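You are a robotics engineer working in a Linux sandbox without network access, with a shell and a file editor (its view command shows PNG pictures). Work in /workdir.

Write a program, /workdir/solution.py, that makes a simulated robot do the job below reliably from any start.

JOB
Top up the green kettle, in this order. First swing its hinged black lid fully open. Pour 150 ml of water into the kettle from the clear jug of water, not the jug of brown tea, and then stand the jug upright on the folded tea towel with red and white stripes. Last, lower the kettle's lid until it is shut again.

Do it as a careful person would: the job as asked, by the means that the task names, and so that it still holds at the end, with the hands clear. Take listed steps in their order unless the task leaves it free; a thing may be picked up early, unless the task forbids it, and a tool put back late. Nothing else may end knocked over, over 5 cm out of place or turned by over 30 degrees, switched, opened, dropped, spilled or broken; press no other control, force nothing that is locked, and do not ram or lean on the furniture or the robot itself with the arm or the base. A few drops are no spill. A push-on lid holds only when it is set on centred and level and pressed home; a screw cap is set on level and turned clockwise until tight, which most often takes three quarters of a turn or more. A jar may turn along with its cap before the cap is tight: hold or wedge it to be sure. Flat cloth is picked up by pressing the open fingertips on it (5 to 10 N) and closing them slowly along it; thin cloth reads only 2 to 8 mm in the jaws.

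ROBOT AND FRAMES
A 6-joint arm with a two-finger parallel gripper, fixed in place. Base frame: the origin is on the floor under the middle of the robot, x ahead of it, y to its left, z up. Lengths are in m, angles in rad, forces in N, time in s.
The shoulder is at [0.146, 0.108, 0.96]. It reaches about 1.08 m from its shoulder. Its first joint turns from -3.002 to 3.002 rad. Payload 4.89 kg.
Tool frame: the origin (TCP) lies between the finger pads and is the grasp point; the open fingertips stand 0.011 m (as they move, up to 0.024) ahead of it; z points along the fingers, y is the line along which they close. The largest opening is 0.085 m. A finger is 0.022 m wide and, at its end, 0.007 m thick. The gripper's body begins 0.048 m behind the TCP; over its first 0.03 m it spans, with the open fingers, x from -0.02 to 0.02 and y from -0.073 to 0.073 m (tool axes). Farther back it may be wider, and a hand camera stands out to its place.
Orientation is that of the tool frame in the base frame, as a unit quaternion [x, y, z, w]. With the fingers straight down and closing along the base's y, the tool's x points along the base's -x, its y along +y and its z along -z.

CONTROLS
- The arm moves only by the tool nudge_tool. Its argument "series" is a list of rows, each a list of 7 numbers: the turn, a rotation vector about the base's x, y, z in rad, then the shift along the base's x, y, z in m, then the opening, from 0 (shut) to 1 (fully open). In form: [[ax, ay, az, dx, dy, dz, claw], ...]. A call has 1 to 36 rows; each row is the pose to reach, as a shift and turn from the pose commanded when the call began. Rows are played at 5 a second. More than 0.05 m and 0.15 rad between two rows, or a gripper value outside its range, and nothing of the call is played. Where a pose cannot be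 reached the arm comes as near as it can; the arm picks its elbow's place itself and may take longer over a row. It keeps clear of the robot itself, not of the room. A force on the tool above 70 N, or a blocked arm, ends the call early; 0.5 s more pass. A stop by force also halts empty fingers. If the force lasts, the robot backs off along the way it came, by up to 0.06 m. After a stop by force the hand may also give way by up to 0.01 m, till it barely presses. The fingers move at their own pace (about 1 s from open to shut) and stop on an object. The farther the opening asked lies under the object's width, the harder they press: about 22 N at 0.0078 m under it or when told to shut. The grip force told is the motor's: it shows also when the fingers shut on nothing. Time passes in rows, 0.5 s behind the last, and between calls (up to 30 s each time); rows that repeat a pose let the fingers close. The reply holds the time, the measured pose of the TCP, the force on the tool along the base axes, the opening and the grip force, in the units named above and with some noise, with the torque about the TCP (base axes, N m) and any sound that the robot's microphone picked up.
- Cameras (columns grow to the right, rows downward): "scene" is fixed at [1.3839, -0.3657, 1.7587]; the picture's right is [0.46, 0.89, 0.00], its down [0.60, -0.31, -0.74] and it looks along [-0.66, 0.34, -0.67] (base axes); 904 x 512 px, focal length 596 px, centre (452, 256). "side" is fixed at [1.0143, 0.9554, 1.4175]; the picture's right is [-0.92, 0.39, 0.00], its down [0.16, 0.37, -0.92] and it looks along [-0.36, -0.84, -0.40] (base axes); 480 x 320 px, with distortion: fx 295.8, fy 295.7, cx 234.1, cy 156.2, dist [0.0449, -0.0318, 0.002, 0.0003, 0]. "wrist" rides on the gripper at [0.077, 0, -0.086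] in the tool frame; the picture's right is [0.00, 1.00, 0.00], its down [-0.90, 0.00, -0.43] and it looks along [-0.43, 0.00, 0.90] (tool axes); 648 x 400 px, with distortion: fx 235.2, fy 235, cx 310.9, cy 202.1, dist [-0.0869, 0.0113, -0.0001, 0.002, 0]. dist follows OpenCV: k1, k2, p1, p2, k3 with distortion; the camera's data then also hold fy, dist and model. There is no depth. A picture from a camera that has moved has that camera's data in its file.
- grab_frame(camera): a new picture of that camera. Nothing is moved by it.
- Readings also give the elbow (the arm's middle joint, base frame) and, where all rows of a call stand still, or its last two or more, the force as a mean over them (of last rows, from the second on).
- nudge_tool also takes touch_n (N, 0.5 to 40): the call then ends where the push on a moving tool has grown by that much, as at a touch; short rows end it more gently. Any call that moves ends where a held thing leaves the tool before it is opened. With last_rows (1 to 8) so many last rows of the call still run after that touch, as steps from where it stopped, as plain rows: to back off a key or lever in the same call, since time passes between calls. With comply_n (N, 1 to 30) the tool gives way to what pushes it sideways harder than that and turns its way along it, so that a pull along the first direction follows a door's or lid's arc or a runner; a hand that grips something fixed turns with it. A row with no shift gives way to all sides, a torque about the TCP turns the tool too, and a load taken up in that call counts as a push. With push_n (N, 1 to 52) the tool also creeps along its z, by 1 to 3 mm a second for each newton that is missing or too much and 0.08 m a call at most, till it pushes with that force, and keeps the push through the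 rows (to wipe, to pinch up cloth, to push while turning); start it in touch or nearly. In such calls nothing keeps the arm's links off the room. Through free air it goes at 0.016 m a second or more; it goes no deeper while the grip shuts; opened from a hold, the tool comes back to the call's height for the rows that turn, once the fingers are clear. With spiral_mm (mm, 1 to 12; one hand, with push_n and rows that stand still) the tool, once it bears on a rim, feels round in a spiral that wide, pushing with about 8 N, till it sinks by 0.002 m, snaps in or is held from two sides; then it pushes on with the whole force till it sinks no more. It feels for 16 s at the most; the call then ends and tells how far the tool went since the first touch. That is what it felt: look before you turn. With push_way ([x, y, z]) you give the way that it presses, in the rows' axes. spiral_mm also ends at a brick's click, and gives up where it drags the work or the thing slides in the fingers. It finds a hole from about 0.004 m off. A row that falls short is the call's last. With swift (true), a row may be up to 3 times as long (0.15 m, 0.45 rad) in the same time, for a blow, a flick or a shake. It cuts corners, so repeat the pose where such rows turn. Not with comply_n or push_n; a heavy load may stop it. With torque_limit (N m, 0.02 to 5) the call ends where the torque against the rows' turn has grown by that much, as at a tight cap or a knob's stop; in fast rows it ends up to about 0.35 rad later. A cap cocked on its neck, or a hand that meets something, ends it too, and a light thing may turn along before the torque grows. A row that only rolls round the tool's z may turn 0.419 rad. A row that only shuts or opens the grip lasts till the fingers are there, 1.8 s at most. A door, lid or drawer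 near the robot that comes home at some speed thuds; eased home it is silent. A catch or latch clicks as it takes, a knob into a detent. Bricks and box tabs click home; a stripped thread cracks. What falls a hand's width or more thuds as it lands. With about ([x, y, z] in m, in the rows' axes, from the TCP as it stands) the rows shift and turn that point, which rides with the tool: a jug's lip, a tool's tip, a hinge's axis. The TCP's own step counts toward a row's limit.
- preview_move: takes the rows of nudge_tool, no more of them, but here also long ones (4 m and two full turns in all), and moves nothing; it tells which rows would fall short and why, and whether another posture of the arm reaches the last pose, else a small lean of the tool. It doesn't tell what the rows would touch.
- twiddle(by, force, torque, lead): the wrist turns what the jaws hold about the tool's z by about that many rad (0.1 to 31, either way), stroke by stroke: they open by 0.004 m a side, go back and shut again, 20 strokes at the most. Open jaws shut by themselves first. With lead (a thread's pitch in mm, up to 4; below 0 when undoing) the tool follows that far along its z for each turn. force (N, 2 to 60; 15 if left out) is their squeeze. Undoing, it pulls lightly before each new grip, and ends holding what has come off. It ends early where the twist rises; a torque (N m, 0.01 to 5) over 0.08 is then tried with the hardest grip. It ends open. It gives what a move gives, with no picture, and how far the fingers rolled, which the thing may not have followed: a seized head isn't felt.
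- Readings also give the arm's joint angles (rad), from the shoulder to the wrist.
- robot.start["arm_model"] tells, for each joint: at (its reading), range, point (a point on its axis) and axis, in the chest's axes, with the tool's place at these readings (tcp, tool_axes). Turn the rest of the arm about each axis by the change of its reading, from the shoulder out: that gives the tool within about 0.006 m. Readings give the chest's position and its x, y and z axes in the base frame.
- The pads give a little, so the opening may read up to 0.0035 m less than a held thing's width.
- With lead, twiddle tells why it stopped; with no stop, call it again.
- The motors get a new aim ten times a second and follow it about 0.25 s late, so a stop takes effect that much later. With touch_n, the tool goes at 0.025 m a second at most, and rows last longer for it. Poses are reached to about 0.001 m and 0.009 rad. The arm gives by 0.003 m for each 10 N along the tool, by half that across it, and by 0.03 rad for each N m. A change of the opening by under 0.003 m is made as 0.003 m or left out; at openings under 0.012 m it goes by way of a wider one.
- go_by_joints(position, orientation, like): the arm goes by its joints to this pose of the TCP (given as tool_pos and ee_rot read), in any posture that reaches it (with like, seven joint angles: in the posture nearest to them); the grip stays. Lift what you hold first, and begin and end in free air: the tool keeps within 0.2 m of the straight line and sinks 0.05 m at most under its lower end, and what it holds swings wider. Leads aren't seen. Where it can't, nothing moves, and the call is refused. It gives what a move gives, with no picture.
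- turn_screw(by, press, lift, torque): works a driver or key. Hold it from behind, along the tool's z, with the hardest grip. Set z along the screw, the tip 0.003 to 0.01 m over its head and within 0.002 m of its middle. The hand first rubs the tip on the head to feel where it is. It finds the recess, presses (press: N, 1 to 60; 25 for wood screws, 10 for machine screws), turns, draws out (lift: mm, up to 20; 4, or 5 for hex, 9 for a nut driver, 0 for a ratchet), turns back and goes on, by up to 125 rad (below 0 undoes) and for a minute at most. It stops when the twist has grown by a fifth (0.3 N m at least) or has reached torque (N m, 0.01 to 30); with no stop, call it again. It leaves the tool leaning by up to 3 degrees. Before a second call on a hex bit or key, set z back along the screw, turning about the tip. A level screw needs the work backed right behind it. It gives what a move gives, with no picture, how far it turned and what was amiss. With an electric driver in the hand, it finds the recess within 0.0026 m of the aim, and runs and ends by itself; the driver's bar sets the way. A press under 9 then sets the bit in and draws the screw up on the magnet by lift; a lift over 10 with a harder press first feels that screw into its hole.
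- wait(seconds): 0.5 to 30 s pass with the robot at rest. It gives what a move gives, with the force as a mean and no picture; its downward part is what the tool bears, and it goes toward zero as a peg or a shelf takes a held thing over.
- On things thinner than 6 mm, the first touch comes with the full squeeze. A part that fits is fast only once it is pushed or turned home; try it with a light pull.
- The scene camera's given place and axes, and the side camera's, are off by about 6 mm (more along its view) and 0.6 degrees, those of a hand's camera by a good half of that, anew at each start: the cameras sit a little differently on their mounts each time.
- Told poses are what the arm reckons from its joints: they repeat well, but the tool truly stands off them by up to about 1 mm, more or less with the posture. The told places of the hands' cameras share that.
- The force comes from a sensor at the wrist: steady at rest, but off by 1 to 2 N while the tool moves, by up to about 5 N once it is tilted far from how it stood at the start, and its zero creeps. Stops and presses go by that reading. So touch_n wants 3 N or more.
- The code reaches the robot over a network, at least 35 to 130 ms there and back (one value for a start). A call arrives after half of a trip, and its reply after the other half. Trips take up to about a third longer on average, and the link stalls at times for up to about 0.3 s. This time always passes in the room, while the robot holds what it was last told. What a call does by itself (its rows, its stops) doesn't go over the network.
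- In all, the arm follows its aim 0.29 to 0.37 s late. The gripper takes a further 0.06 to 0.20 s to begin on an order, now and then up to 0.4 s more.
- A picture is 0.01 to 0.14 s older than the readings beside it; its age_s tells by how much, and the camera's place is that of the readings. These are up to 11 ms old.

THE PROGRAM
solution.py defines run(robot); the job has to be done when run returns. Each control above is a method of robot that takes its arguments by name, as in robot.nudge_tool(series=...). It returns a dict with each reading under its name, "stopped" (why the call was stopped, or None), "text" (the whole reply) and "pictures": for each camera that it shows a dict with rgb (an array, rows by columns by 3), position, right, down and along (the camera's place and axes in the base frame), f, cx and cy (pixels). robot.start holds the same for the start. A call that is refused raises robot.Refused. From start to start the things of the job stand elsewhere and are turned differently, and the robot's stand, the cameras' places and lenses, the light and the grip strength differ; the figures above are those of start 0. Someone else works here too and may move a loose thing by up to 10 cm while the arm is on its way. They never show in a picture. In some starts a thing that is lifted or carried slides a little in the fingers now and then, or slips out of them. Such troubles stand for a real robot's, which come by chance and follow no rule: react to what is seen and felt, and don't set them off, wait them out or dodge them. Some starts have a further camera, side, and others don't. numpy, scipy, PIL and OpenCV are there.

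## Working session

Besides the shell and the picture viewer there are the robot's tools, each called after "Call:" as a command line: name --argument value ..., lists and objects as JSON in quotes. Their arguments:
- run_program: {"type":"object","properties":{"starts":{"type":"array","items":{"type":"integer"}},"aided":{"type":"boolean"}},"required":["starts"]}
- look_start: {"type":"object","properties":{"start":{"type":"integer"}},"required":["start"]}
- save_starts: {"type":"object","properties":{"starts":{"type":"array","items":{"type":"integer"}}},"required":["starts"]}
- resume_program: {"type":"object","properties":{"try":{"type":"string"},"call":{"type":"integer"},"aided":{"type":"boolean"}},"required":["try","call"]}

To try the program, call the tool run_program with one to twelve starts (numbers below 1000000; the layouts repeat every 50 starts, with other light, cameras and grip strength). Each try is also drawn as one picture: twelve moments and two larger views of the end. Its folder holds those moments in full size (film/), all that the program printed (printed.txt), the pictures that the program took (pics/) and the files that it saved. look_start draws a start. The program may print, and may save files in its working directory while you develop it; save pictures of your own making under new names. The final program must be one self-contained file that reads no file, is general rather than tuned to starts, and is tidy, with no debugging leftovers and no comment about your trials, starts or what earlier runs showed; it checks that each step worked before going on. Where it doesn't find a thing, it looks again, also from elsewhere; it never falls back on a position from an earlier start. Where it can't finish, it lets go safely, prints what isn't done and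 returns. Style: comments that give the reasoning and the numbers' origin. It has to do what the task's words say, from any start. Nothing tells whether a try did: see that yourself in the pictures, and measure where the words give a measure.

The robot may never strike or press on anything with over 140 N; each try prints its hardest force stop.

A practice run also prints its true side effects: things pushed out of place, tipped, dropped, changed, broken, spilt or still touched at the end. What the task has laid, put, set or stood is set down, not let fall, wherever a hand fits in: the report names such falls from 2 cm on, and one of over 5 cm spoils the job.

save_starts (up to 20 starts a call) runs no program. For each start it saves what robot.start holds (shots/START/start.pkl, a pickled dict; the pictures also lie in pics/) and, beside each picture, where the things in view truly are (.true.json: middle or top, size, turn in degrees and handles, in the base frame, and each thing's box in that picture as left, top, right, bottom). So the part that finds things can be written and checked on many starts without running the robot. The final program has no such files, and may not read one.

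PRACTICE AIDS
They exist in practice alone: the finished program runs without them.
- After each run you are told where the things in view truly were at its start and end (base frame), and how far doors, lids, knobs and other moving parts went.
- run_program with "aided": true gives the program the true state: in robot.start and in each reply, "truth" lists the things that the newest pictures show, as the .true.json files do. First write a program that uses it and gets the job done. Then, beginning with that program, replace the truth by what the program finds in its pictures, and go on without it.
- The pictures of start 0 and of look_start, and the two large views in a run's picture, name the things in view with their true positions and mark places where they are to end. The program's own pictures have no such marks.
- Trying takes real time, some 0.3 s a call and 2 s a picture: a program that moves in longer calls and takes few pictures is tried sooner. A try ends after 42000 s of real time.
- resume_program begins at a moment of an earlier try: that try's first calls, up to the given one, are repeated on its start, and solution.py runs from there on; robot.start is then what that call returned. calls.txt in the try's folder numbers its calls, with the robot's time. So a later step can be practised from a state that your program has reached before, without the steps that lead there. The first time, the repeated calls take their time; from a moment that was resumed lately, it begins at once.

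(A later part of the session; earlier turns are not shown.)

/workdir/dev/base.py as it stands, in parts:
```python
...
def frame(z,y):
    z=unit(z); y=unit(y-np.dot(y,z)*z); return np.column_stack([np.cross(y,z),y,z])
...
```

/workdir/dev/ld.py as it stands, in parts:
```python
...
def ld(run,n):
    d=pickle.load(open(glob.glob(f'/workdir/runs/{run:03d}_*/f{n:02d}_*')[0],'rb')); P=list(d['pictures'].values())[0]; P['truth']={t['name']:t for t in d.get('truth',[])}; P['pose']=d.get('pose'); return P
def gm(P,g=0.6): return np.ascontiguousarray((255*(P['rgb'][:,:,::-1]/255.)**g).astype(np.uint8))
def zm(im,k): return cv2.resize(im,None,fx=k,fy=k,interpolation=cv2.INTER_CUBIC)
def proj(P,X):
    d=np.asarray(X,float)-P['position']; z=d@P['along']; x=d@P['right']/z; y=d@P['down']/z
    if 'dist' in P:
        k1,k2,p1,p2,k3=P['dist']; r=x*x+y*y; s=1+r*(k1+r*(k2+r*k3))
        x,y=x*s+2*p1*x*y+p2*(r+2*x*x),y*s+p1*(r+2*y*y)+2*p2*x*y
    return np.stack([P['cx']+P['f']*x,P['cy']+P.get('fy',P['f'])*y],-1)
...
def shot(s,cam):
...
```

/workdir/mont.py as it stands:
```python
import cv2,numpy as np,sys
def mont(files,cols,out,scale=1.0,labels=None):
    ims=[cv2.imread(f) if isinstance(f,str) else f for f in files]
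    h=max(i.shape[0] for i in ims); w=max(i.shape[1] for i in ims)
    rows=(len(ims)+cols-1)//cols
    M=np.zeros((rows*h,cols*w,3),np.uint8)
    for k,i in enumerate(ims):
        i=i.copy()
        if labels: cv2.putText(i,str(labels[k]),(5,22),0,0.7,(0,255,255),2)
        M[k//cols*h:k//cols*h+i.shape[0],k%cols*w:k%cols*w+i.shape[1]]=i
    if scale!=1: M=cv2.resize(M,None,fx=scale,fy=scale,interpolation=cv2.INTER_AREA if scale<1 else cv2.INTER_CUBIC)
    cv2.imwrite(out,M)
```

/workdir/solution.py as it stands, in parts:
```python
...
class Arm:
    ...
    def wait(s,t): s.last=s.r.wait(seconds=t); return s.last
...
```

```bash
mkdir -p /workdir/src; cd /workdir/src; cat > p0_head.py <<'E'
"""Top up the green kettle: open its lid, pour in 150 ml, stand the jug on the towel, shut the lid.

The kettle and the jug are located by fitting their outlines to the camera pictures. The jug is
wider than the jaws and swivels in a pinch on its round handle, so it is held by its wall, at the
rim, and poured over the opposite side. The wrist's force reading wanders by as much as 150 ml
weigh, so the amount is measured from the water line in the jug.

Poses are 4 x 4 matrices in the base frame; lengths are in m, angles in rad and volumes in ml.
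"""
import itertools
from dataclasses import dataclass, replace

import cv2
import numpy as np
from scipy.ndimage import maximum_filter
from scipy.optimize import brentq
from scipy.spatial.transform import Rotation

DEG = np.pi / 180
AMOUNT = 150.0
COUNTER = 0.87      # height of the worktop; the fits may correct it by a few mm
X, Y, Z = np.eye(3)


class Setback(Exception):
    """A step did not work out. Its caller looks again and retries, or gives up."""


# ---------------------------------------------------------------------------------------------
# Geometry. Everything here also works on stacks of vectors and poses.
# ---------------------------------------------------------------------------------------------

def length(v):
    return np.linalg.norm(v, axis=-1)


def unit(v):
    return v / np.maximum(length(v), 1e-12)[..., None]


def vector(x, y, z):
    return np.stack(np.broadcast_arrays(x, y, z), -1).astype(float)


def heading(angle):
    return vector(np.cos(angle), np.sin(angle), 0)


def azimuth(v):
    return np.arctan2(v[..., 1], v[..., 0])


def wrap(angle):
    return (angle + np.pi) % (2 * np.pi) - np.pi


def make_pose(axes, origin):
    axes, origin = np.asarray(axes), np.asarray(origin)
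    pose = np.zeros(np.broadcast_shapes(axes.shape[:-2], origin.shape[:-1]) + (4, 4))
    pose[..., :3, :3], pose[..., :3, 3], pose[..., 3, 3] = axes, origin, 1
    return pose


def shift(v):
    return make_pose(np.eye(3), v)


def turn(axis, angle=1.0):
    rotvec = np.asarray(angle, float)[..., None] * axis
    axes = Rotation.from_rotvec(rotvec.reshape(-1, 3)).as_matrix()
    return make_pose(axes.reshape(rotvec.shape + (3,)), np.zeros(3))


def place(pose):
    return pose[..., :3, 3]


def moved(pose, by, rotvec=np.zeros(3)):
    """The pose shifted along, and turned in place about, the base's axes."""
    return make_pose((turn(rotvec) @ pose)[..., :3, :3], place(pose) + by)


def turn_between(a, b):
    return Rotation.from_matrix(b[..., :3, :3] @ np.swapaxes(a[..., :3, :3], -1, -2)).as_rotvec()


def apply(pose, points):
    """Points (n x 3) given in a frame, or in each of a stack of frames, as base-frame points."""
    return np.asarray(points) @ np.swapaxes(pose[..., :3, :3], -1, -2) + place(pose)[..., None, :]


def local(pose, points):
    return (points - place(pose)) @ pose[:3, :3]


def tilt_of(pose):
    return np.arccos(np.clip(pose[..., 2, 2], -1, 1))


def ring(radius, height, count):
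    return radius * heading(np.arange(count) * 2 * np.pi / count) + height * Z


def along(corners, count):
    """Evenly spaced points on a polyline."""
    corners = np.asarray(corners, float)
    run = np.r_[0, np.cumsum(length(np.diff(corners, axis=0)))]
    return np.stack([np.interp(np.linspace(0, run[-1], count), run, c) for c in corners.T], -1)


def cylinder_gap(points, radius, bottom, top):
    """Signed distance of points from an upright solid of revolution."""
    out = length(points[..., :2]) - radius
    over = np.maximum(points[..., 2] - top, bottom - points[..., 2])
    return np.where((out > 0) & (over > 0), np.hypot(out, over), np.maximum(out, over))


def box_gap(points, low, high):
    over = np.maximum(points - high, low - points)
    return length(np.maximum(over, 0)) + np.minimum(over.max(-1), 0)


E
cat > p1_things.py <<'E'
# ---------------------------------------------------------------------------------------------
# The things. Their sizes are measured from close pictures. A thing's frame has its origin under
# its axis and x toward its handle.
# ---------------------------------------------------------------------------------------------

# What a piece of outline looks like: any step in colour, a step with the bright side inward,
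# the step from water to dry wall, or a thin bright line.
STEP, BRIGHT_INSIDE, WATER_INSIDE, LINE = range(4)


@dataclass
class Edge:
    """A piece of outline. `inside` is a point, or one for each point, on its inner side."""
    name: str
    points: np.ndarray
    inside: np.ndarray
    look: int = STEP


def tube_edges(name, spine, radius, eye, look=STEP):
    across = radius * unit(np.cross(np.gradient(spine, axis=0), spine - eye))
    return [Edge(name, spine + side * across, spine, look) for side in (1, -1)]


def flank_edges(heights, radii, eye):
    """The two lines along which the sight grazes a slightly tapered upright body."""
    apparent = np.polyval(np.polyfit(heights, radii, 1), eye[2])
    spread = np.arccos(np.clip(apparent / max(length(eye[:2]), 1e-6), -1, 1))
    spine = heights[:, None] * Z
    return [Edge('flank', spine + radii[:, None] * heading(azimuth(eye) + side * spread), spine)
            for side in (1, -1)]


@dataclass(frozen=True)
class Kettle:
    pose: np.ndarray
    state: float = 0.0          # the lid's angle

    RADIUS, HEIGHT, BAND = 0.066, 0.195, 0.135      # the steel band begins at BAND
    HINGE = np.array([0.063, 0, 0.200])
    OPEN = 95 * DEG
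    LID_RADIUS, LID_UNDER, LID_TOP = 0.0615, -0.002, 0.004      # from the hinge, as is BAR
    BAR = np.array([-0.082, 0, 0.028])
    LOOP = BAR + along([(0, -0.02, -0.021), (0, -0.02, -0.005), (0, -0.015, 0),
                        (0, 0.015, 0), (0, 0.02, -0.005), (0, 0.02, -0.021)], 22)
    HANDLE = along([(0.069, 0, 0.176), (0.095, 0, 0.172), (0.106, 0, 0.166), (0.110, 0, 0.153),
                    (0.110, 0, 0.078), (0.106, 0, 0.066), (0.095, 0, 0.060), (0.070, 0, 0.057)], 28)

    def lid_frame(self, angle=None):
        """The lid's frame (origin on the hinge) in the kettle's."""
        return shift(self.HINGE) @ turn(Y, self.state if angle is None else angle)

    def edges(self, eye):
        lid = self.lid_frame()
        disc = lid @ shift(-self.HINGE[0] * X)
        face = self.LID_TOP if local(lid, eye)[2] > 0 else self.LID_UNDER
        spout = shift([-0.0745, 0, 0.190]) @ turn(Y, -50 * DEG)
        heights = np.linspace(0.015, 0.185, 16)
        return [Edge('mouth', ring(0.0635, 0.1945, 72), self.HEIGHT * Z, LINE),
                Edge('band', ring(0.0662, self.BAND, 60), np.zeros(3), BRIGHT_INSIDE),
                Edge('lid', apply(disc, ring(self.LID_RADIUS, face, 60)), place(disc)),
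                Edge('spout', apply(spout, ring(0.0095, 0, 14)), place(spout)),
                *flank_edges(heights, np.interp(heights, [0.135, 0.195], [0.066, 0.064]), eye),
                *tube_edges('loop', apply(lid, self.LOOP), 0.004, eye),
                *tube_edges('handle', self.HANDLE, 0.008, eye)]

    def solid_gap(self, points):
        on_lid = local(self.lid_frame(), points) + self.HINGE[0] * X
        radius = np.interp(points[..., 2], [0.135, 0.195], [0.066, 0.064])
        return np.minimum(cylinder_gap(points, radius, 0, self.HEIGHT),
                          cylinder_gap(on_lid, self.LID_RADIUS, self.LID_UNDER, self.LID_TOP))

    def hides(self, points, names, eye):
        steps = np.arange(0.008, 0.16, 0.004)[:, None, None]
        return (self.solid_gap(points + steps * unit(eye - points)) < -0.0008).any(0)

    def gap(self, points):
        """Distance of base-frame points from the kettle."""
        points = local(self.pose, points)
        loop = box_gap(local(self.lid_frame(), points) - self.BAR,
                       np.array([-0.004, -0.024, -0.024]), np.array([0.004, 0.024, 0.004]))
        handle = box_gap(points, np.array([0, -0.009, 0.05]), np.array([0.118, 0.009, 0.184]))
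        spout = length(points - [-0.072, 0, 0.187]) - 0.012
        return np.minimum.reduce([self.solid_gap(points), loop, handle, spout])


@dataclass(frozen=True)
class Jug:
    pose: np.ndarray
    state: float = 0.065        # height at which the water's surface crosses the jug's axis

    HEIGHT, FLOOR, WALL = 0.130, 0.004, 0.002
    FOOT_RADIUS, RIM_RADIUS = 0.0435, 0.0493
    HANDLE = along([(0.052, 0, 0.1115), (0.081, 0, 0.1075), (0.089, 0, 0.1035), (0.092, 0, 0.095),
                    (0.092, 0, 0.046), (0.089, 0, 0.038), (0.081, 0, 0.034), (0.049, 0, 0.0295)], 28)

    @classmethod
    def radius(cls, height):
        return cls.FOOT_RADIUS + (cls.RIM_RADIUS - cls.FOOT_RADIUS) * height / cls.HEIGHT

    def edges(self, eye):
        # The water line is where a level plane meets the tapered inner wall.
        around, up = ring(1, 0, 72), self.pose[2, :3]
        rise = -(around @ up) / up[2]
        taper = (self.RIM_RADIUS - self.FOOT_RADIUS) / self.HEIGHT
        reach = (self.radius(self.state) - self.WALL) / (1 - taper * rise)
        water = reach[:, None] * (around + rise[:, None] * Z) + self.state * Z
        heights = np.linspace(0.008, 0.122, 16)
        return [Edge('rim', ring(self.RIM_RADIUS, self.HEIGHT, 80), self.HEIGHT * Z, BRIGHT_INSIDE),
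                Edge('inner rim', ring(self.RIM_RADIUS - self.WALL, self.HEIGHT, 60),
                     ring(0.06, self.HEIGHT, 60), BRIGHT_INSIDE),
                Edge('foot', ring(self.FOOT_RADIUS, 0.001, 48), np.zeros(3)),
                Edge('water', water, self.state * Z, WATER_INSIDE),
                *flank_edges(heights, self.radius(heights), eye),
                *tube_edges('handle', self.HANDLE, 0.0047, eye, BRIGHT_INSIDE)]

    def body_gap(self, points):
        radius = self.radius(np.clip(points[..., 2], 0, self.HEIGHT))
        return cylinder_gap(points, radius, 0, self.HEIGHT)

    def hides(self, points, names, eye):
        """The milky wall hides the far side's outline, but not the water line."""
        steps = np.arange(0.008, 0.12, 0.008)[:, None, None]
        behind = (self.body_gap(points + steps * unit(eye - points)) < -0.0003).any(0)
        return behind & (names != 'water')

    def gap(self, points):
        points = local(self.pose, points)
        handle = box_gap(points, np.array([0, -0.005, 0.024]), np.array([0.097, 0.005, 0.117]))
        return np.minimum(self.body_gap(points), handle)


def standing(x, y, yaw=0.0):
    return shift([x, y, COUNTER]) @ turn(Z, yaw)


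E
cat > p3_vision.py <<'E'
# ---------------------------------------------------------------------------------------------
# Pictures, and fitting a thing's outline to them
# ---------------------------------------------------------------------------------------------

class View:
    """One picture. `mount` is the correction to the camera's told pose, in its own frame."""

    def __init__(self, picture, opening=None, mount=np.zeros(6)):
        self.picture, self.mount, self.on_wrist = picture, mount, opening is not None
        axes = np.column_stack([picture[k] for k in ('right', 'down', 'along')])
        self.told = make_pose(Rotation.from_matrix(axes).as_matrix(), picture['position'])
        rgb = np.asarray(picture['rgb'], np.float32)
        # Exposure differs between cameras, so the brightest twentieth is scaled to one.
        self.rgb = cv2.GaussianBlur(rgb, (0, 0), 0.7) / max(np.percentile(rgb.mean(2), 95), 1)
        self.rgb = self.rgb.astype(np.float32)
        self.free = np.zeros(rgb.shape[:2], np.float32)
        self.free[4:-4, 4:-4] = 1
        if self.on_wrist:
            self.mask_fingers(opening)

    def mask_fingers(self, opening):
        """Blank out the hand. The corners are read off pictures of the shut and the open hand,
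        as columns from the middle and rows."""
        shut = [(-3, 212), (22, 212), (26, 224), (40, 224), (52, 272), (110, 260), (310, 392),
                (310, 400), (0, 400), (0, 335), (-3, 335), (-3, 300)]
        wide = [(78, 226), (104, 226), (116, 248), (126, 256), (156, 280), (212, 286), (292, 392),
                (292, 400), (0, 400), (0, 335), (92, 340), (72, 262)]
        corners = np.array(shut) + (np.array(wide) - shut) * np.clip(opening / 0.085, 0, 1)
        for side in (1, -1):
            outline = corners * [side, 1] + [self.picture['cx'], self.picture['cy'] - 202]
            cv2.fillPoly(self.free, [np.round(outline).astype(np.int32)], 0)

    def mask(self, points):
        """Blank out the convex hull of these points."""
        pixels = np.clip(self.project(points), -2000, 2000).astype(np.int32)
        cv2.fillConvexPoly(self.free, cv2.convexHull(pixels), 0)

    def camera(self, change=0):
        mount = self.mount + change
        return self.told @ moved(np.eye(4), mount[:3], mount[3:])

    def project(self, points, change=0):
        picture, points = self.picture, local(self.camera(change), points)
        # Beyond these bounds a point is far outside the picture, where the lens model folds back.
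        depth = np.maximum(points[..., 2], np.maximum(length(points[..., :2]) / 2.2, 1e-6))
        x, y = points[..., 0] / depth, points[..., 1] / depth
        k1, k2, p1, p2, k3 = picture.get('dist', np.zeros(5))
        r2 = np.minimum(x * x + y * y, 2.2 * (picture['cx'] / picture['f']) ** 2)
        radial = 1 + r2 * (k1 + r2 * (k2 + r2 * k3))
        u = x * radial + 2 * p1 * x * y + p2 * (r2 + 2 * x * x)
        v = y * radial + 2 * p2 * x * y + p1 * (r2 + 2 * y * y)
        return np.stack([picture['cx'] - 0.5 + picture['f'] * u,
                         picture['cy'] - 0.5 + picture.get('fy', picture['f']) * v], -1)


def sample(image, pixels):
    """Interpolated values of an image at an array of pixels; zero outside of it."""
    flat = pixels.reshape(-1, 2).astype(np.float32)
    padded = np.resize(flat, (len(flat) // 1024 + 1, 1024, 2))      # remap limits a map's sides
    values = cv2.remap(image, padded, None, cv2.INTER_LINEAR).reshape((-1,) + image.shape[2:])
    return values[:len(flat)].reshape(pixels.shape[:-1] + image.shape[2:])


def outline_pixels(thing, view, change=0):
    edges = thing.edges(local(thing.pose, place(view.camera())))
    return view.project(apply(thing.pose, np.concatenate([e.points for e in edges])), change)


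class Match:
    """The picture's edges that lie within `reach` pixels across a thing's expected outline."""

    FAINT = 0.018       # a step of this share of white is about twice the grain

    def __init__(self, thing, view, reach, parts=None):
        eye = local(thing.pose, place(view.camera()))
        edges = thing.edges(eye)
        points = np.concatenate([e.points for e in edges])
        sizes = [len(e.points) for e in edges]
        names = np.repeat([e.name for e in edges], sizes)
        ahead = np.concatenate([e.points + 0.1 * np.gradient(e.points, axis=0) for e in edges])
        inner = np.concatenate([e.points + 0.05 * (e.inside - e.points) for e in edges])
        pixels, ahead, inner = view.project(apply(thing.pose, np.stack([points, ahead, inner])))
        used = sample(view.free, pixels) > 0.99
        if parts:
            used &= np.isin(names, parts)
        used[used] = ~thing.hides(points[used], names[used], eye)
        self.used, self.names, self.pixels = used, names[used], pixels[used]
        tangents = unit(ahead - pixels)[used]
        normals = tangents[:, ::-1] * [1, -1]
        outward = np.where((normals * (pixels - inner)[used]).sum(1) < 0, -1, 1)
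        self.normals = normals * outward[:, None]
        looks = np.repeat([e.look for e in edges], sizes)[used]
        self.offsets, self.strengths = self.find_edges(view, tangents, looks, reach)

    def find_edges(self, view, tangents, looks, reach):
        across = np.arange(-reach - 3, reach + 3.1, 0.5)
        lines = self.pixels[:, None] + across[:, None] * self.normals[:, None]
        beside = np.array([-2, -0.7, 0.7, 2])[:, None, None, None] * tangents[:, None]
        colour = sample(view.rgb, lines + beside).mean(0)       # the mean tames the grain
        step = colour[:, 3:-7] - colour[:, 7:-3]
        middle = colour[:, 5:-5]
        line = np.minimum(middle - colour[:, :-10], middle - colour[:, 10:])[..., 1]
        # Water takes more red than blue out of the wall's colour.
        response = np.choose(looks[:, None], [length(step) / 3 ** 0.5, step.mean(-1),
                                              step @ [-1.4, 0.2, 0.2], line / 2])
        before, here, after = response[:, :-2], response[:, 1:-1], response[:, 2:]
        peak = (here > before) & (here >= after) & (here > 0)
        peak &= sample(view.free, lines[:, 6:-6]) > 0.99
        between = 0.25 * (after - before) / np.maximum(2 * here - before - after, 1e-9)
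        return (across[6:-6] + np.where(peak, between, 0),
                peak * here ** 2 / (here ** 2 + self.FAINT ** 2))

    def votes(self, spread, expected=0.0):
        away = self.offsets - np.asarray(expected)[..., None]
        return self.strengths * np.exp(-0.5 * (away / spread) ** 2)

    def hits(self, spread=1.2):
        """For each outline point, from 0 to 1, how well the picture bears it out."""
        return self.votes(spread).max(1)


def support(thing, views, parts=None, spread=1.2):
    """The mean of the hits, and the number of outline points in sight."""
    hits = np.concatenate([Match(thing, v, 2.5 * spread, parts).hits(spread) for v in views])
    return hits.sum() / max(len(hits), 1), len(hits)


def nudged(thing, change):
    return replace(thing, pose=moved(thing.pose, change[:3], change[3:6]),
                   state=thing.state + change[6])


def fit(thing, views, play, reaches=(8, 4, 3), parts=None, mount_play=(0,) * 6):
    """Move a thing until its outline lies on the pictures' edges.

    `play` is the expected error of its shift (3), turn (3) and state, and `mount_play` that of
    the wrist camera's mount, which is then corrected in the views. Zero holds a value fixed.
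    """
    play = np.r_[play, mount_play]
    free = np.flatnonzero(play)
    total = np.zeros(13)
    for reach in reaches:
        matches = [Match(thing, view, reach, parts) for view in views]
        slopes = []
        for view, match in zip(views, matches):
            moves = [outline_pixels(nudged(thing, probe), view, probe[7:])[match.used]
                     for probe in 1e-5 * np.eye(13)[free]]
            slopes.append(((moves - match.pixels) * match.normals).sum(-1).T / 1e-5)
        change = np.zeros(13)
        # Each point is drawn to the edges near it, while "near" narrows to a pixel.
        for spread in np.geomspace(reach / 1.7, max(reach / 6, 0.7), 8):
            stiffness = np.diag(play[free] ** -2.0)
            pull = -stiffness @ total[free]
            for match, slope in zip(matches, slopes):
                votes = match.votes(spread, slope @ change[free])
                votes /= (votes.sum(1, keepdims=True) + 0.3) * (2 * spread) ** 2
                stiffness = stiffness + slope.T @ (slope * votes.sum(1, keepdims=True))
                pull = pull + slope.T @ (votes * match.offsets).sum(1)
            change[free] = np.linalg.solve(stiffness, pull)
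        thing, total = nudged(thing, change), total + change
        for view in views:
            view.mount = view.mount + change[7:]
    return thing


E
cat > ../dev/tv.py <<'E'
from ld import *
import types
S=types.ModuleType('S'); sys.modules['S']=S
exec(compile(''.join(open(f).read() for f in sorted(glob.glob('/workdir/src/p*.py'))),'S','exec'),S.__dict__)
from S import *
np.set_printoptions(precision=4,suppress=True,linewidth=200)
def tjug(T,level=0.065):
    t=T['water jug']; y=t['yaw']*DEG; c=np.array(t['centre'])-0.0235*heading(y); return Jug(shift([c[0],c[1],c[2]-0.065])@turn(Z,y),level)
def tket(T):
    l=T['kettle lid']; y=np.arctan2(-l['axis'][0],l['axis'][1])
    if 'kettle' in T: y+=wrap(T['kettle']['yaw']*DEG-y)/2
    c=np.array(l['pivot'])-0.063*heading(y)
    if abs(l['now'])<1: c=(c+l['centre'])/2
    return Kettle(standing(c[0],c[1],y),l['now']*DEG)
def draw(th,v,k=2,size=None,parts=None):
    m=Match(th,v,3,parts); im=zm(np.clip(255*v.rgb[:,:,::-1]**0.7*0.85,0,255).astype(np.uint8),k)
    for p,h in zip(m.pixels,m.hits()): cv2.circle(im,tuple(int(round(x)) for x in ((p+0.5)*k-0.5)*16),18,(0,int(255*h),int(255*(1-h))),-1,cv2.LINE_AA,4)
    if size and len(m.pixels):
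        c=(m.pixels.min(0)+m.pixels.max(0))/2*k; im=cv2.getRectSubPix(im,(size,size),tuple(map(float,c)))
    return im
def diff(a,b): return f"d={(place(a.pose)-place(b.pose))*1000} r={turn_between(b.pose,a.pose)/DEG}"
def partsup(th,views):
    ms=[Match(th,v,3) for v in views]; n=np.concatenate([m.names for m in ms]); h=np.concatenate([m.hits() for m in ms])
    o=np.concatenate([(m.votes(1.2)*m.offsets).sum(1) for m in ms]); w=np.concatenate([m.votes(1.2).sum(1) for m in ms])
    return ' '.join(f"{k}:{(n==k).sum()}/{h[n==k].mean():.2f}/{o[n==k].sum()/(w[n==k].sum()+1e-9):+.2f}" for k in dict.fromkeys(n))
E
cd ../dev; cat > t1.py <<'E'
from tv import *
import time
np.set_printoptions(precision=2)
ims=[]
for run,ids in ((2,(2,5,6,7,9)),(4,(6,7,8,1))):
    V=[View(ld(run,i),0.085) for i in ids]; k0=tket(ld(run,ids[0])['truth']); t=time.time()
    k=fit(k0,V,[.01,.01,.001,0,0,.1,0],mount_play=[.002]*3+[.004]*3); print(time.time()-t,diff(k,k0),V[0].mount*1000); print(partsup(k,V))
    ims+=[draw(k,v,2,560) for v in V[:3]]
mt=V[0].mount
V=[View(ld(4,i),0.085,mt) for i in (1,2)]+[View(ld(7,2),0.03,mt),View(ld(7,3),0.03,mt),View(ld(6,3),0.03,mt)]; j0=tjug(ld(4,1)['truth'])
j=fit(j0,V,[.01,.01,.001,0,0,.1,.02]); print(diff(j,j0),j.state); print(partsup(j,V))
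ims+=[draw(j,v,2,560) for v in V[2:]]
mont(ims,3,'../v/a.png')
E
python3 t1.py
```

```text
0.10368084907531738 d=[ 1.19 -2.7  -1.09] r=[ 0.    0.   -1.13] [-2.92  0.27 -5.44  3.13  2.25 -4.07]
mouth:171/0.32/-0.57 lid:240/0.75/-0.20 spout:56/0.37/+0.18 loop:176/0.59/+0.02 handle:148/0.65/-0.06 band:86/0.56/+0.24 flank:90/0.84/+0.12
0.07941102981567383 d=[-0.9  -0.43  0.03] r=[0.   0.   1.67] [ 0.96  2.56 -7.22 -2.22  6.97 -1.21]
mouth:146/0.47/-0.38 band:75/0.49/-0.19 lid:178/0.73/-0.20 spout:42/0.49/-0.11 flank:81/0.79/+0.07 loop:132/0.61/-0.01 handle:153/0.59/+0.00
d=[-1.6  -2.12  4.53] r=[0.  0.  1.2] 0.058107077147007656
rim:341/0.32/+0.48 inner rim:254/0.47/-0.28 water:336/0.51/+0.05 flank:98/0.59/+0.07 handle:209/0.40/-0.12 foot:49/0.71/+0.01
```

View /workdir/v/a.png

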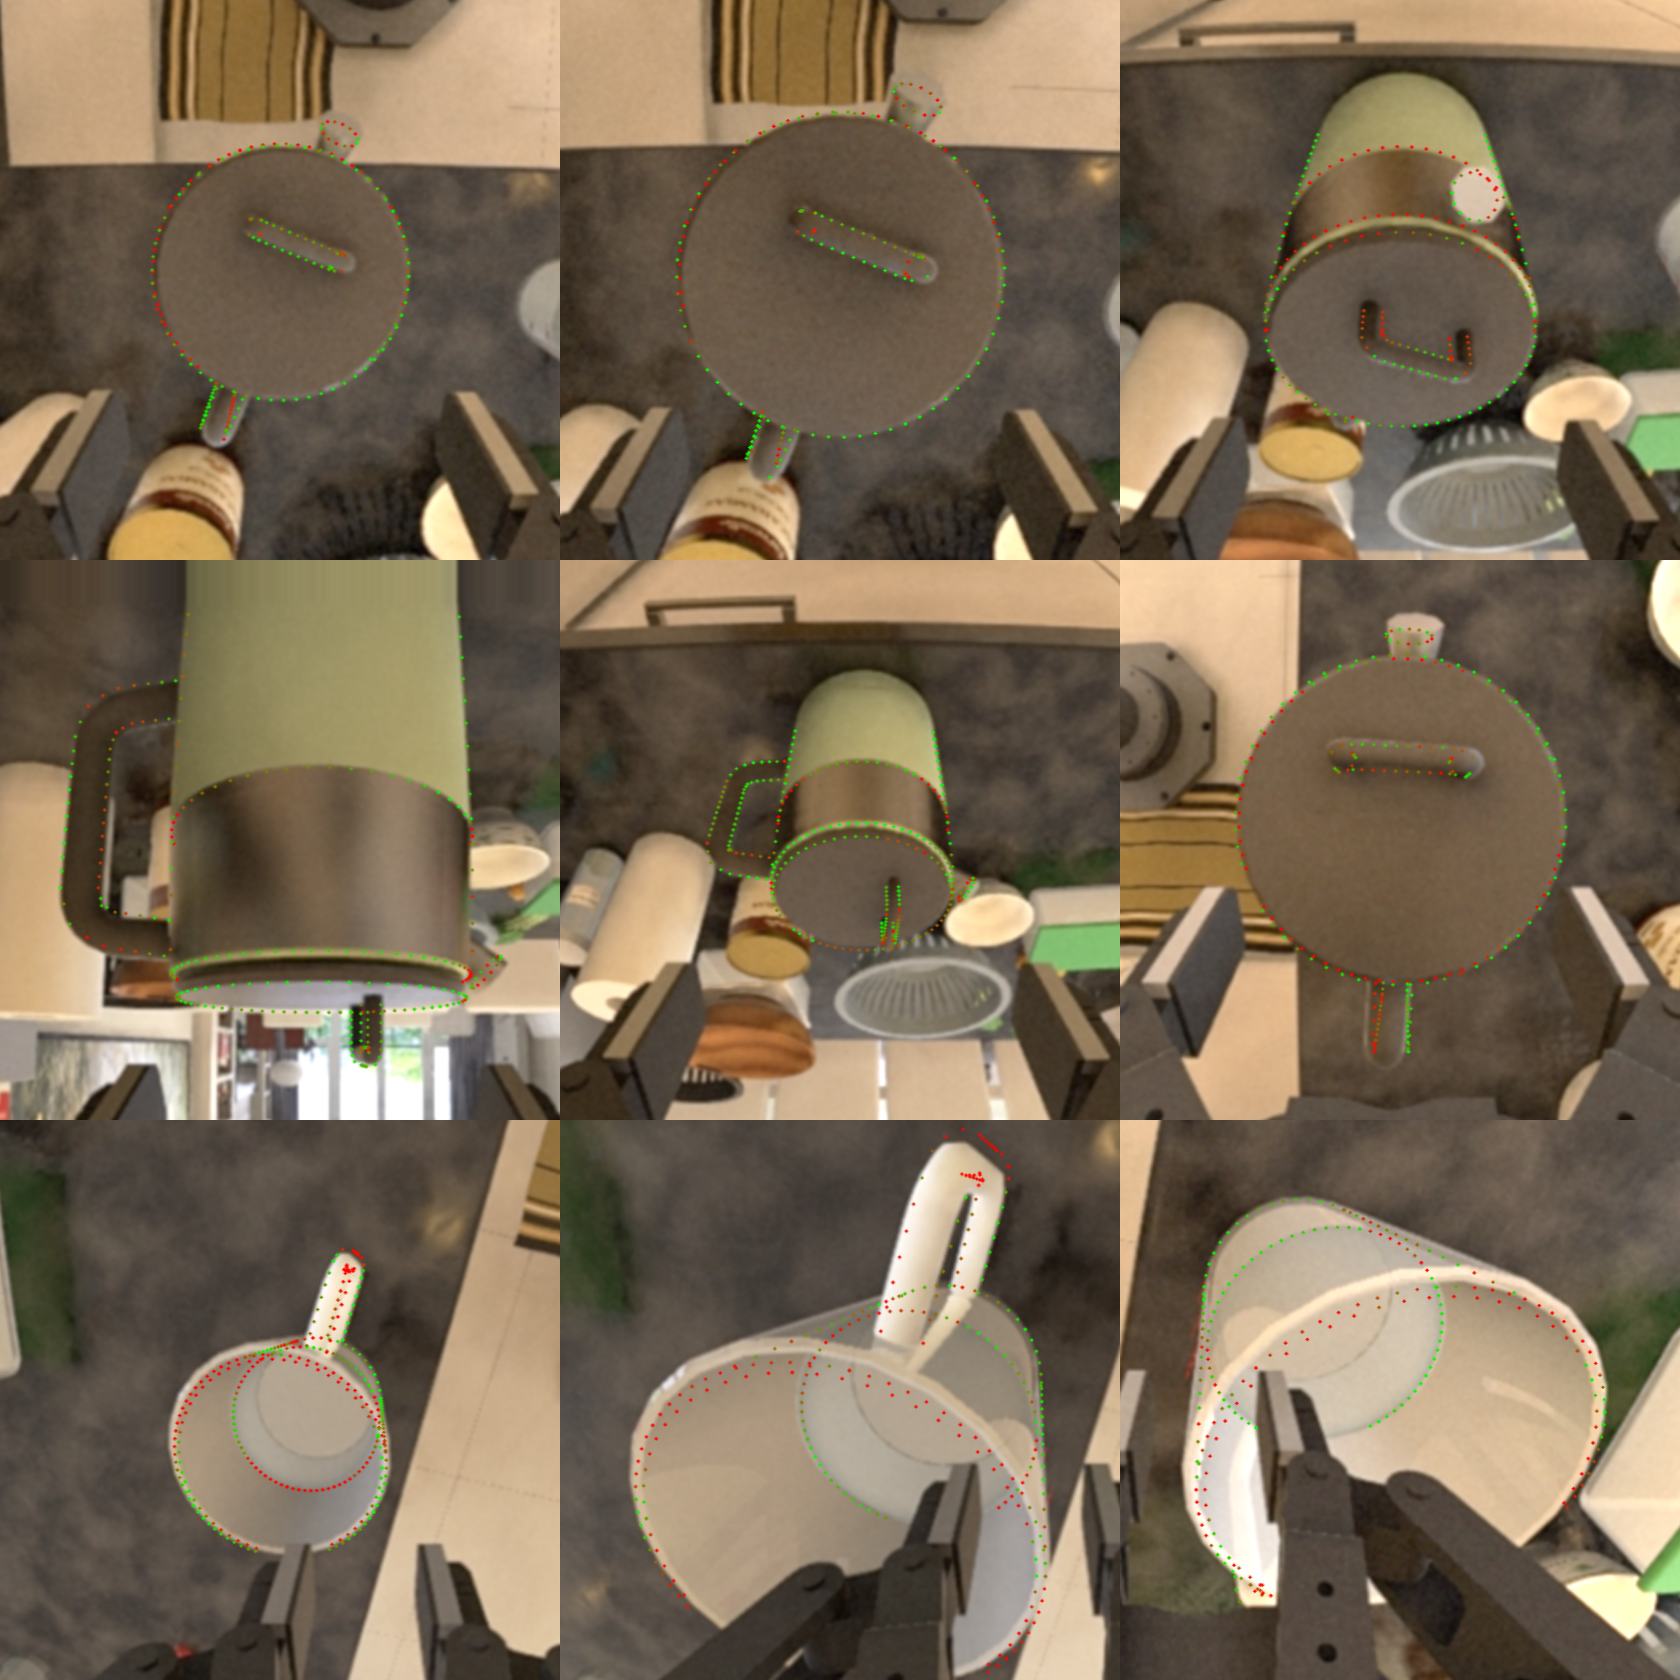

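```bash
cd /workdir/src; cat > p5_arm.py <<'E'
# ---------------------------------------------------------------------------------------------
# The arm: its kinematics, the room that it needs, and its moves
# ---------------------------------------------------------------------------------------------

WIDE = 0.085        # the jaws' largest opening
TIP = 0.024         # how far nearly shut fingertips stand ahead of the TCP
FINGER = 0.007      # a fingertip's thickness


class Kinematics:
    """Closed-form kinematics for the posture that the arm starts in: elbow up, wrist outward."""

    def __init__(self, model):
        joints = [i for i, (low, high) in enumerate(model['range']) if high > low]
        self.limits = np.array(model['range'])[joints]
        points, axes = np.array(model['point'])[joints], np.array(model['axis'])[joints]
        self.upper, self.fore, self.wrist = length(np.cross(np.diff(points[1:5], axis=0), axes[1]))
        self.offset = (points[4] - points[0]) @ axes[1]
        self.hand = length(model['tcp'] - points[5])
        self.base = points[0] + model['chest']

    def forward(self, joints):
        pan, lift, elbow, bend, swivel, roll = np.moveaxis(joints, -1, 0)[..., None]
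        out, side = heading(pan[..., 0]), heading(pan[..., 0] + np.pi / 2)
        link = np.cos(lift + elbow - bend) * out - np.sin(lift + elbow - bend) * Z
        z = np.cos(swivel) * side + np.sin(swivel) * np.cross(side, link)
        x = -np.cos(roll) * link - np.sin(roll) * np.cross(z, link)
        tcp = (self.base + self.offset * side + self.wrist * link + self.hand * z
               + self.upper * (np.sin(lift) * out + np.cos(lift) * Z)
               + self.fore * (np.sin(lift + elbow) * out + np.cos(lift + elbow) * Z))
        return make_pose(np.stack([x, np.cross(z, x), z], -1), tcp)

    def inverse(self, pose):
        """Joint angles; where the pose is out of reach the elbow comes out straight."""
        x, z = pose[..., :3, 0], pose[..., :3, 2]
        centre = place(pose) - self.hand * z - self.base
        pan = azimuth(centre) - np.arcsin(np.minimum(self.offset / length(centre[..., :2]), 1))
        out, side = heading(pan), heading(pan + np.pi / 2)
        link = unit(np.cross(z, side))
        end = centre - self.wrist * link
        u, v = (end * out).sum(-1), end[..., 2]
        cosine = (u * u + v * v - self.upper ** 2 - self.fore ** 2) / (2 * self.upper * self.fore)
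        elbow = np.arccos(np.clip(cosine, -1, 1))
        lift = np.arctan2(u, v) - np.arctan2(self.fore * np.sin(elbow),
                                             self.upper + self.fore * np.cos(elbow))
        bend = lift + elbow + np.arctan2(link[..., 2], (link * out).sum(-1))
        swivel = np.arccos(np.clip((z * side).sum(-1), -1, 1))
        roll = np.arctan2(-(x * np.cross(z, link)).sum(-1), -(x * link).sum(-1))
        return np.stack([pan, lift, elbow, bend, swivel, roll], -1)

    def allows(self, joints):
        """Whether postures keep off the joints' ends, a straight elbow and a straight wrist.
        By preview_move, the hand meets the forearm from a swivel of 2.6 to 2.9 on."""
        inside = (joints > self.limits[:, 0] + 0.1) & (joints < self.limits[:, 1] - 0.1)
        elbow, swivel, roll = joints[..., 2], joints[..., 4], joints[..., 5]
        return (inside.all(-1) & (elbow > 0.25)
                & (swivel > 0.25) & (swivel < 2.9 - 0.45 * abs(np.sin(roll))))

    def follows(self, poses):
        """Whether the tool can pass through these closely spaced poses in one sweep."""
        joints = self.inverse(poses)
        return (self.allows(joints).all(-1)
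                & (abs(np.diff(joints, axis=-2)) < 0.6).all((-1, -2)))

    def strain(self, poses):
        """A cost that grows from 0 to 1 as the elbow comes near straight on this path."""
        return np.clip(1 - self.inverse(poses)[..., 2].min(-1), 0, 1) ** 2


def hand_spheres(opening):
    """Spheres (x, y, z, radius) in the tool frame that cover the hand, its camera and the wrist."""
    half, tip = opening / 2, np.interp(opening, [0.02, 0.05, WIDE], [TIP, 0.021, 0.011])
    spheres = [(0, 0, -0.095, 0.042), (0, 0, -0.14, 0.045), (0, 0, -0.19, 0.05),
               (0, 0, -0.25, 0.065), (0.083, 0, -0.098, 0.023), (0.055, 0, -0.105, 0.015),
               (0, 0, -0.068, 0.022)]
    for side, edge in itertools.product((1, -1), repeat=2):
        spheres += [(0.0075 * edge, side * (half + 0.0035), tip - back, 0.0037)
                    for back in (0.0035, 0.012, 0.021, 0.03)]
        spheres += [(0.006 * edge, side * (half + 0.008), tip - 0.042, 0.009),
                    (0.007 * edge, side * (half + 0.014), tip - 0.056, 0.013),
                    (0.006 * edge, side * (0.6 * half + 0.028), -0.048, 0.015),
                    (0.004 * edge, side * (0.2 * half + 0.048), -0.068, 0.018)]
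    return np.array(spheres)


def jug_spheres(held):
    """The same for a jug whose pose in the tool frame is `held`."""
    wall = [ring(Jug.radius(h), h, 24) for h in np.linspace(0, Jug.HEIGHT, 14)]
    points = np.concatenate(wall + [ring(0.025, 0, 10), Jug.HANDLE[::2]])
    radii = np.where(length(points[:, :2]) > Jug.RIM_RADIUS + 0.001, 0.005, 0.001)
    return np.column_stack([apply(held, points), radii])


def clearance(poses, spheres, things, floor=COUNTER):
    """For each pose of the tool, the gap between the spheres and the things or a level floor."""
    points = apply(poses, spheres[:, :3])
    gaps = [points[..., 2] - floor] + [thing.gap(points) for thing in things]
    return (np.min(gaps, axis=0) - spheres[:, 3]).min(-1)


def straight(start, end, count=12):
    share = np.linspace(0, 1, count)[:, None]
    return moved(start, share * (place(end) - place(start)), share * turn_between(start, end))


class Arm:
    """The robot's controls, in absolute poses."""

    def __init__(self, robot):
        self.robot, self.reading = robot, robot.start
        self.kinematics = Kinematics({**robot.start['arm_model'],
                                      'chest': robot.start['chest position']})
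        self.pose = self.measured()                 # as last commanded; rows count from it
        self.opening = min(self.reading['grip_width'], WIDE)
        self.mount = np.zeros(6)
        self.camera = np.linalg.inv(self.pose) @ View(robot.start['pictures']['wrist']).told
        self.fixed_cameras = [name for name in robot.start['pictures'] if name != 'wrist']

    def measured(self):
        return make_pose(Rotation.from_quat(self.reading['ee_rot']).as_matrix(),
                         self.reading['tool_pos'])

    def joints(self):
        return self.kinematics.inverse(self.pose)

    def width(self):
        return self.reading['grip_width']

    def play(self, poses, **options):
        """Send one row for each pose. Returns whether the tool got to the last one."""
        for first in range(0, len(poses), 36):
            part = np.asarray(poses[first:first + 36])
            rows = np.column_stack([turn_between(self.pose, part), place(part) - place(self.pose),
                                    np.full(len(part), self.opening / WIDE)])
            self.reading = self.robot.nudge_tool(series=rows.tolist(), **options)
            actual = self.measured()
            misses = (length(place(part) - place(actual))
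                      + 0.15 * length(turn_between(actual, part)))
            if self.reading['stopped'] or 'out of reach' in self.reading['text'] or misses[-1] > 0.02:
                # The commanded pose now lies where the tool got to. The tool's measured turn is
                # up to 0.009 rad off the commanded one, so it is taken only if the rows turned.
                turned = length(rows[:, :3]).max() > 0.01
                self.pose = actual if turned else make_pose(self.pose[:3, :3], place(actual))
                return False
            self.pose = part[-1]
        return True

    def glide(self, path, speed=0.2, spin=0.65, **options):
        """Follow a path of poses, easing in and out. Returns whether it got to the end."""
        path = np.concatenate([[self.pose], path])
        shifts, turns = np.diff(place(path), axis=0), turn_between(path[:-1], path[1:])
        times = np.cumsum(np.maximum(length(shifts) / speed, length(turns) / spin) + 1e-9)
        count = int(np.ceil(times[-1] / 0.2)) + 2       # rows are played at 5 a second
        pace = np.minimum(np.minimum(np.arange(count), np.arange(count)[::-1]) + 1, 3)
        at = np.interp(np.cumsum(pace) / pace.sum() * times[-1], np.r_[0, times], range(len(path)))
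        index = np.minimum(at.astype(int), len(shifts) - 1)
        share = (at - index)[:, None]
        return self.play(moved(path[index], share * shifts[index], share * turns[index]), **options)

    def go(self, path, **options):
        if not self.glide(path, **options):
            raise Setback(f"a move was cut short ({self.reading['stopped'] or 'out of reach'})")

    def grip(self, opening):
        self.opening = opening
        self.play([self.pose])

    def rest(self, seconds):
        self.reading = self.robot.wait(seconds=seconds)

    def look(self):
        """A wrist picture. It is older than its pose, so the arm first comes quite to rest."""
        self.rest(0.5)
        picture = self.robot.grab_frame(camera='wrist')['pictures']['wrist']
        return View(picture, self.width(), self.mount)

    def look_fixed(self):
        return [View(self.robot.grab_frame(camera=name)['pictures'][name])
                for name in self.fixed_cameras]


E
cat > p6_plan.py <<'E'
# ---------------------------------------------------------------------------------------------
# Planning
# ---------------------------------------------------------------------------------------------

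# The bowls, boxes, jars and glasses around the job's things are not modelled. They are up to
# 0.115 m high, so free moves stay above this level.
CLUTTER = COUNTER + 0.115


def route(kinematics, start, goal, spheres, things):
    """A path of poses from start to goal, straight in the joints or by way of one or two stops."""
    ends = kinematics.inverse(np.array([start, goal]))
    floor = min(CLUTTER, *(COUNTER + clearance(np.array([start, goal]), spheres, []) - 0.025))
    needed = min(0.025, *(clearance(np.array([start, goal]), spheres, things, floor) - 0.003))

    def leg(a, b):
        count = 3 + int(abs(b - a) @ [40, 40, 30, 15, 15, 8])       # about 2 cm a step
        joints = np.linspace(a, b, count)
        poses = kinematics.forward(joints)
        clear = clearance(poses, spheres, things, floor).min() >= needed
        return poses if clear and kinematics.allows(joints[2:]).all() else None

    def stops(pose):
        """Postures above a pose and nearer to the robot, where the room is free."""
        inward = -heading(azimuth(place(pose) - kinematics.base))
        poses = np.array([moved(pose, back * inward + up * Z) for back, up in
                          [(0, 0.05), (0.06, 0.04), (0.04, 0.12), (0.12, 0.1), (0.15, 0.02),
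                           (0.15, 0.22), (0.27, 0.1)]])
        joints = kinematics.inverse(poses)
        return [[]] + [[q] for q in joints[kinematics.allows(joints)]]

    ways = [np.array([ends[0], *a, *b, ends[1]]) for a in stops(start) for b in stops(goal)]
    for way in sorted(ways, key=lambda w: length(np.diff(w[:, :5], axis=0)).sum() + 0.1 * len(w)):
        legs = list(itertools.takewhile(lambda poses: poses is not None, map(leg, way, way[1:])))
        if len(legs) == len(way) - 1:
            return np.concatenate(legs)
    return None


def viewpoints(arm, target, distances, elevations, things):
    """Reachable, clear tool poses whose camera has the target in sight above the fingers."""
    around = np.arange(0, 360, 20) * DEG
    distance, elevation, bearing, roll = (
        a.ravel() for a in np.meshgrid(distances, np.array(elevations) * DEG, around, around))
    cameras = (shift(target) @ turn(Z, bearing) @ turn(Y, -np.pi / 2 - elevation)
               @ shift(-distance[:, None] * Z) @ turn(Z, roll) @ turn(X, -9 * DEG))
    poses = cameras @ np.linalg.inv(arm.camera)
    poses = poses[arm.kinematics.allows(arm.kinematics.inverse(poses))]
    return poses[clearance(poses, hand_spheres(WIDE), things, CLUTTER) > 0.04]


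E
cat > ../dev/devhook.py <<'E'
# ---- development only
import pickle as _pk
TRUTH={}
class Spy:
    def __init__(s,r): s.r=r; s.start=r.start; s.Refused=r.Refused; s.n=0; s.last=r.start; s.tag=''; s.note(r.start)
    def note(s,rep):
        for t in rep.get('truth',[]) or []: TRUTH[t['name']]=t
    def grab_frame(s,camera):
        import sys
        rep=s.r.grab_frame(camera=camera); s.note(rep); s.n+=1
        f=sys._getframe(1)
        while f.f_code.co_name in ('look','look_fixed','<listcomp>'): f=f.f_back
        d=dict(rep); d['truth']=list(TRUTH.values()); d['reading']={k:v for k,v in s.last.items() if k not in('pictures','truth','text')}
        P=dict(d['pictures'][camera]); P['png']=cv2.imencode('.png',P.pop('rgb'))[1].tobytes(); d['pictures']={camera:P}
        _pk.dump(d,open(f'f{s.n:02d}_{camera}_{f.f_code.co_name}{s.tag}.pkl','wb')); return rep
    def __getattr__(s,k):
        def call(**kw):
            rep=getattr(s.r,k)(**kw); s.note(rep)
            if 'tool_pos' in rep: s.last=rep
            ex=[l for l in rep['text'].split('\n') if not l.startswith('joints allow') and l.split(':')[0] not in ('time','tool_pos','ee_rot','contact_force','mean force','ft_torque','grip_width','finger_force','joint angles','elbow','chest position','chest axes')]
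            if ex: print('TEXT',rep.get('time'),str(ex)[:160])
            return rep
        return call
def true_jug(T=TRUTH,level=0.065):
    t=T['water jug']; y=t['yaw']*DEG; c=np.array(t['centre'])-0.0235*heading(y); return Jug(shift([c[0],c[1],c[2]-0.065])@turn(Z,y),level)
def true_kettle(T=TRUTH):
    l=T['kettle lid']; y=np.arctan2(-l['axis'][0],l['axis'][1])
    if 'kettle' in T: y+=wrap(T['kettle']['yaw']*DEG-y)/2
    c=np.array(l['pivot'])-0.063*heading(y)
    if abs(l['now'])<1: c=(c+l['centre'])/2
    return Kettle(standing(c[0],c[1],y),l['now']*DEG)
E
cat > ../dev/c1.py <<'E'
def run(robot):
    robot=Spy(robot); arm=Arm(robot); K=arm.kinematics; k,j=true_kettle(),true_jug(); rng=np.random.default_rng(int(place(k.pose)[0]*1e4))
    H=hand_spheres(WIDE)
    for y in (-0.15,0.2):
        cam=shift([0.47,y,1.35])@turn(Z,np.pi/2)@turn(X,np.pi-50*DEG)
        arm.go(route(K,arm.pose,cam@np.linalg.inv(arm.camera),H,[k,j])); robot.tag='over'; arm.look()
    for tag,tg,D,els in (('k',place(k.pose)+0.18*Z,[0.2,0.24],(85,70,60,50,45,35,30,20)),('j',place(j.pose)+0.09*Z,[0.2,0.23],(88,80,70,60,55,45,40,35))):
        P=[]
        for e in els:
            V=viewpoints(arm,tg,D,[e],[k,j]); V=V[place(V)[:,0]<tg[0]+0.04]
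            if len(V): P.append(V[rng.integers(len(V))])
        P.sort(key=lambda p:K.inverse(p)[5]*(1 if tag=='k' else -1))
        for p in P:
            r=route(K,arm.pose,p,H,[k,j])
            if r is None: print('no route'); continue
            if not arm.glide(r): print('short',arm.reading['joint angles'])
            robot.tag=tag; arm.look()
E
cd ..; python3 - <<'E'
s=open('dev/ld.py').read()
s=s.replace("P['pose']=d.get('pose'); return P","""P['pose']=d.get('pose'); P['reading']=d.get('reading')
    if 'png' in P: P['rgb']=cv2.imdecode(np.frombuffer(P['png'],np.uint8),1)
    return P
def ids(run,pat): return sorted(int(f.split('/')[-1][1:].split('_')[0]) for f in glob.glob(f'/workdir/runs/{run:03d}_*/f*_{pat}.pkl'))""")
open('dev/ld.py','w').write(s)
E
cd dev; python3 -c "
from tv import *
import time
class R: start=pickle.load(open('../shots/6/start.pkl','rb'))
a=Arm(R); K=a.kinematics; print(K.__dict__, a.joints(), a.camera)
cam=shift([0.47,0.2,1.35])@turn(Z,np.pi/2)@turn(X,np.pi-50*DEG); print(cam, K.inverse(cam@np.linalg.inv(a.camera)))
T=shot(6,'scene')['truth'];k,j=tket(T),tjug(T); tg=place(k.pose)+.18*Z
t=time.time();V=viewpoints(a,tg,[0.2],[60],[k,j]);print(len(V),time.time()-t,local(V[0]@a.camera,tg),place(V[0]@a.camera)-tg)
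"; cd ..; cat src/p*.py dev/devhook.py dev/c1.py > solution.py
```

```text
{'limits': array([[-2.9671,  2.9671],
       [-1.6581,  1.9548],
       [ 0.0349,  2.8623],
       [-1.1519,  4.7648],
       [-2.9671,  2.9671],
       [-3.0543,  3.0543]]), 'upper': np.float64(0.4250244770092537), 'fore': np.float64(0.39198700034710565), 'wrist': np.float64(6.302999999999864e-05), 'offset': np.float64(0.13399264000000005), 'hand': np.float64(0.14210003518648404), 'base': array([ 0.0601, -0.0001,  0.9599])} [-0.9212 -0.1862  1.5676  1.3813  1.5708 -0.9212] [[-0.0008 -0.9027 -0.4303  0.076 ]
 [ 1.     -0.0005 -0.001  -0.0002]
 [ 0.0007 -0.4303  0.9027 -0.0858]
 [ 0.      0.      0.      1.    ]]
[[ 0.      0.6428  0.766   0.47  ]
 [ 1.     -0.     -0.      0.2   ]
 [ 0.      0.766  -0.6428  1.35  ]
 [ 0.      0.      0.      1.    ]] [0.1416 0.2173 1.2055 1.8469 1.6287 0.1282]
152 0.0035157203674316406 [-0.     -0.0313  0.1975] [0.094  0.0342 0.1732]
```

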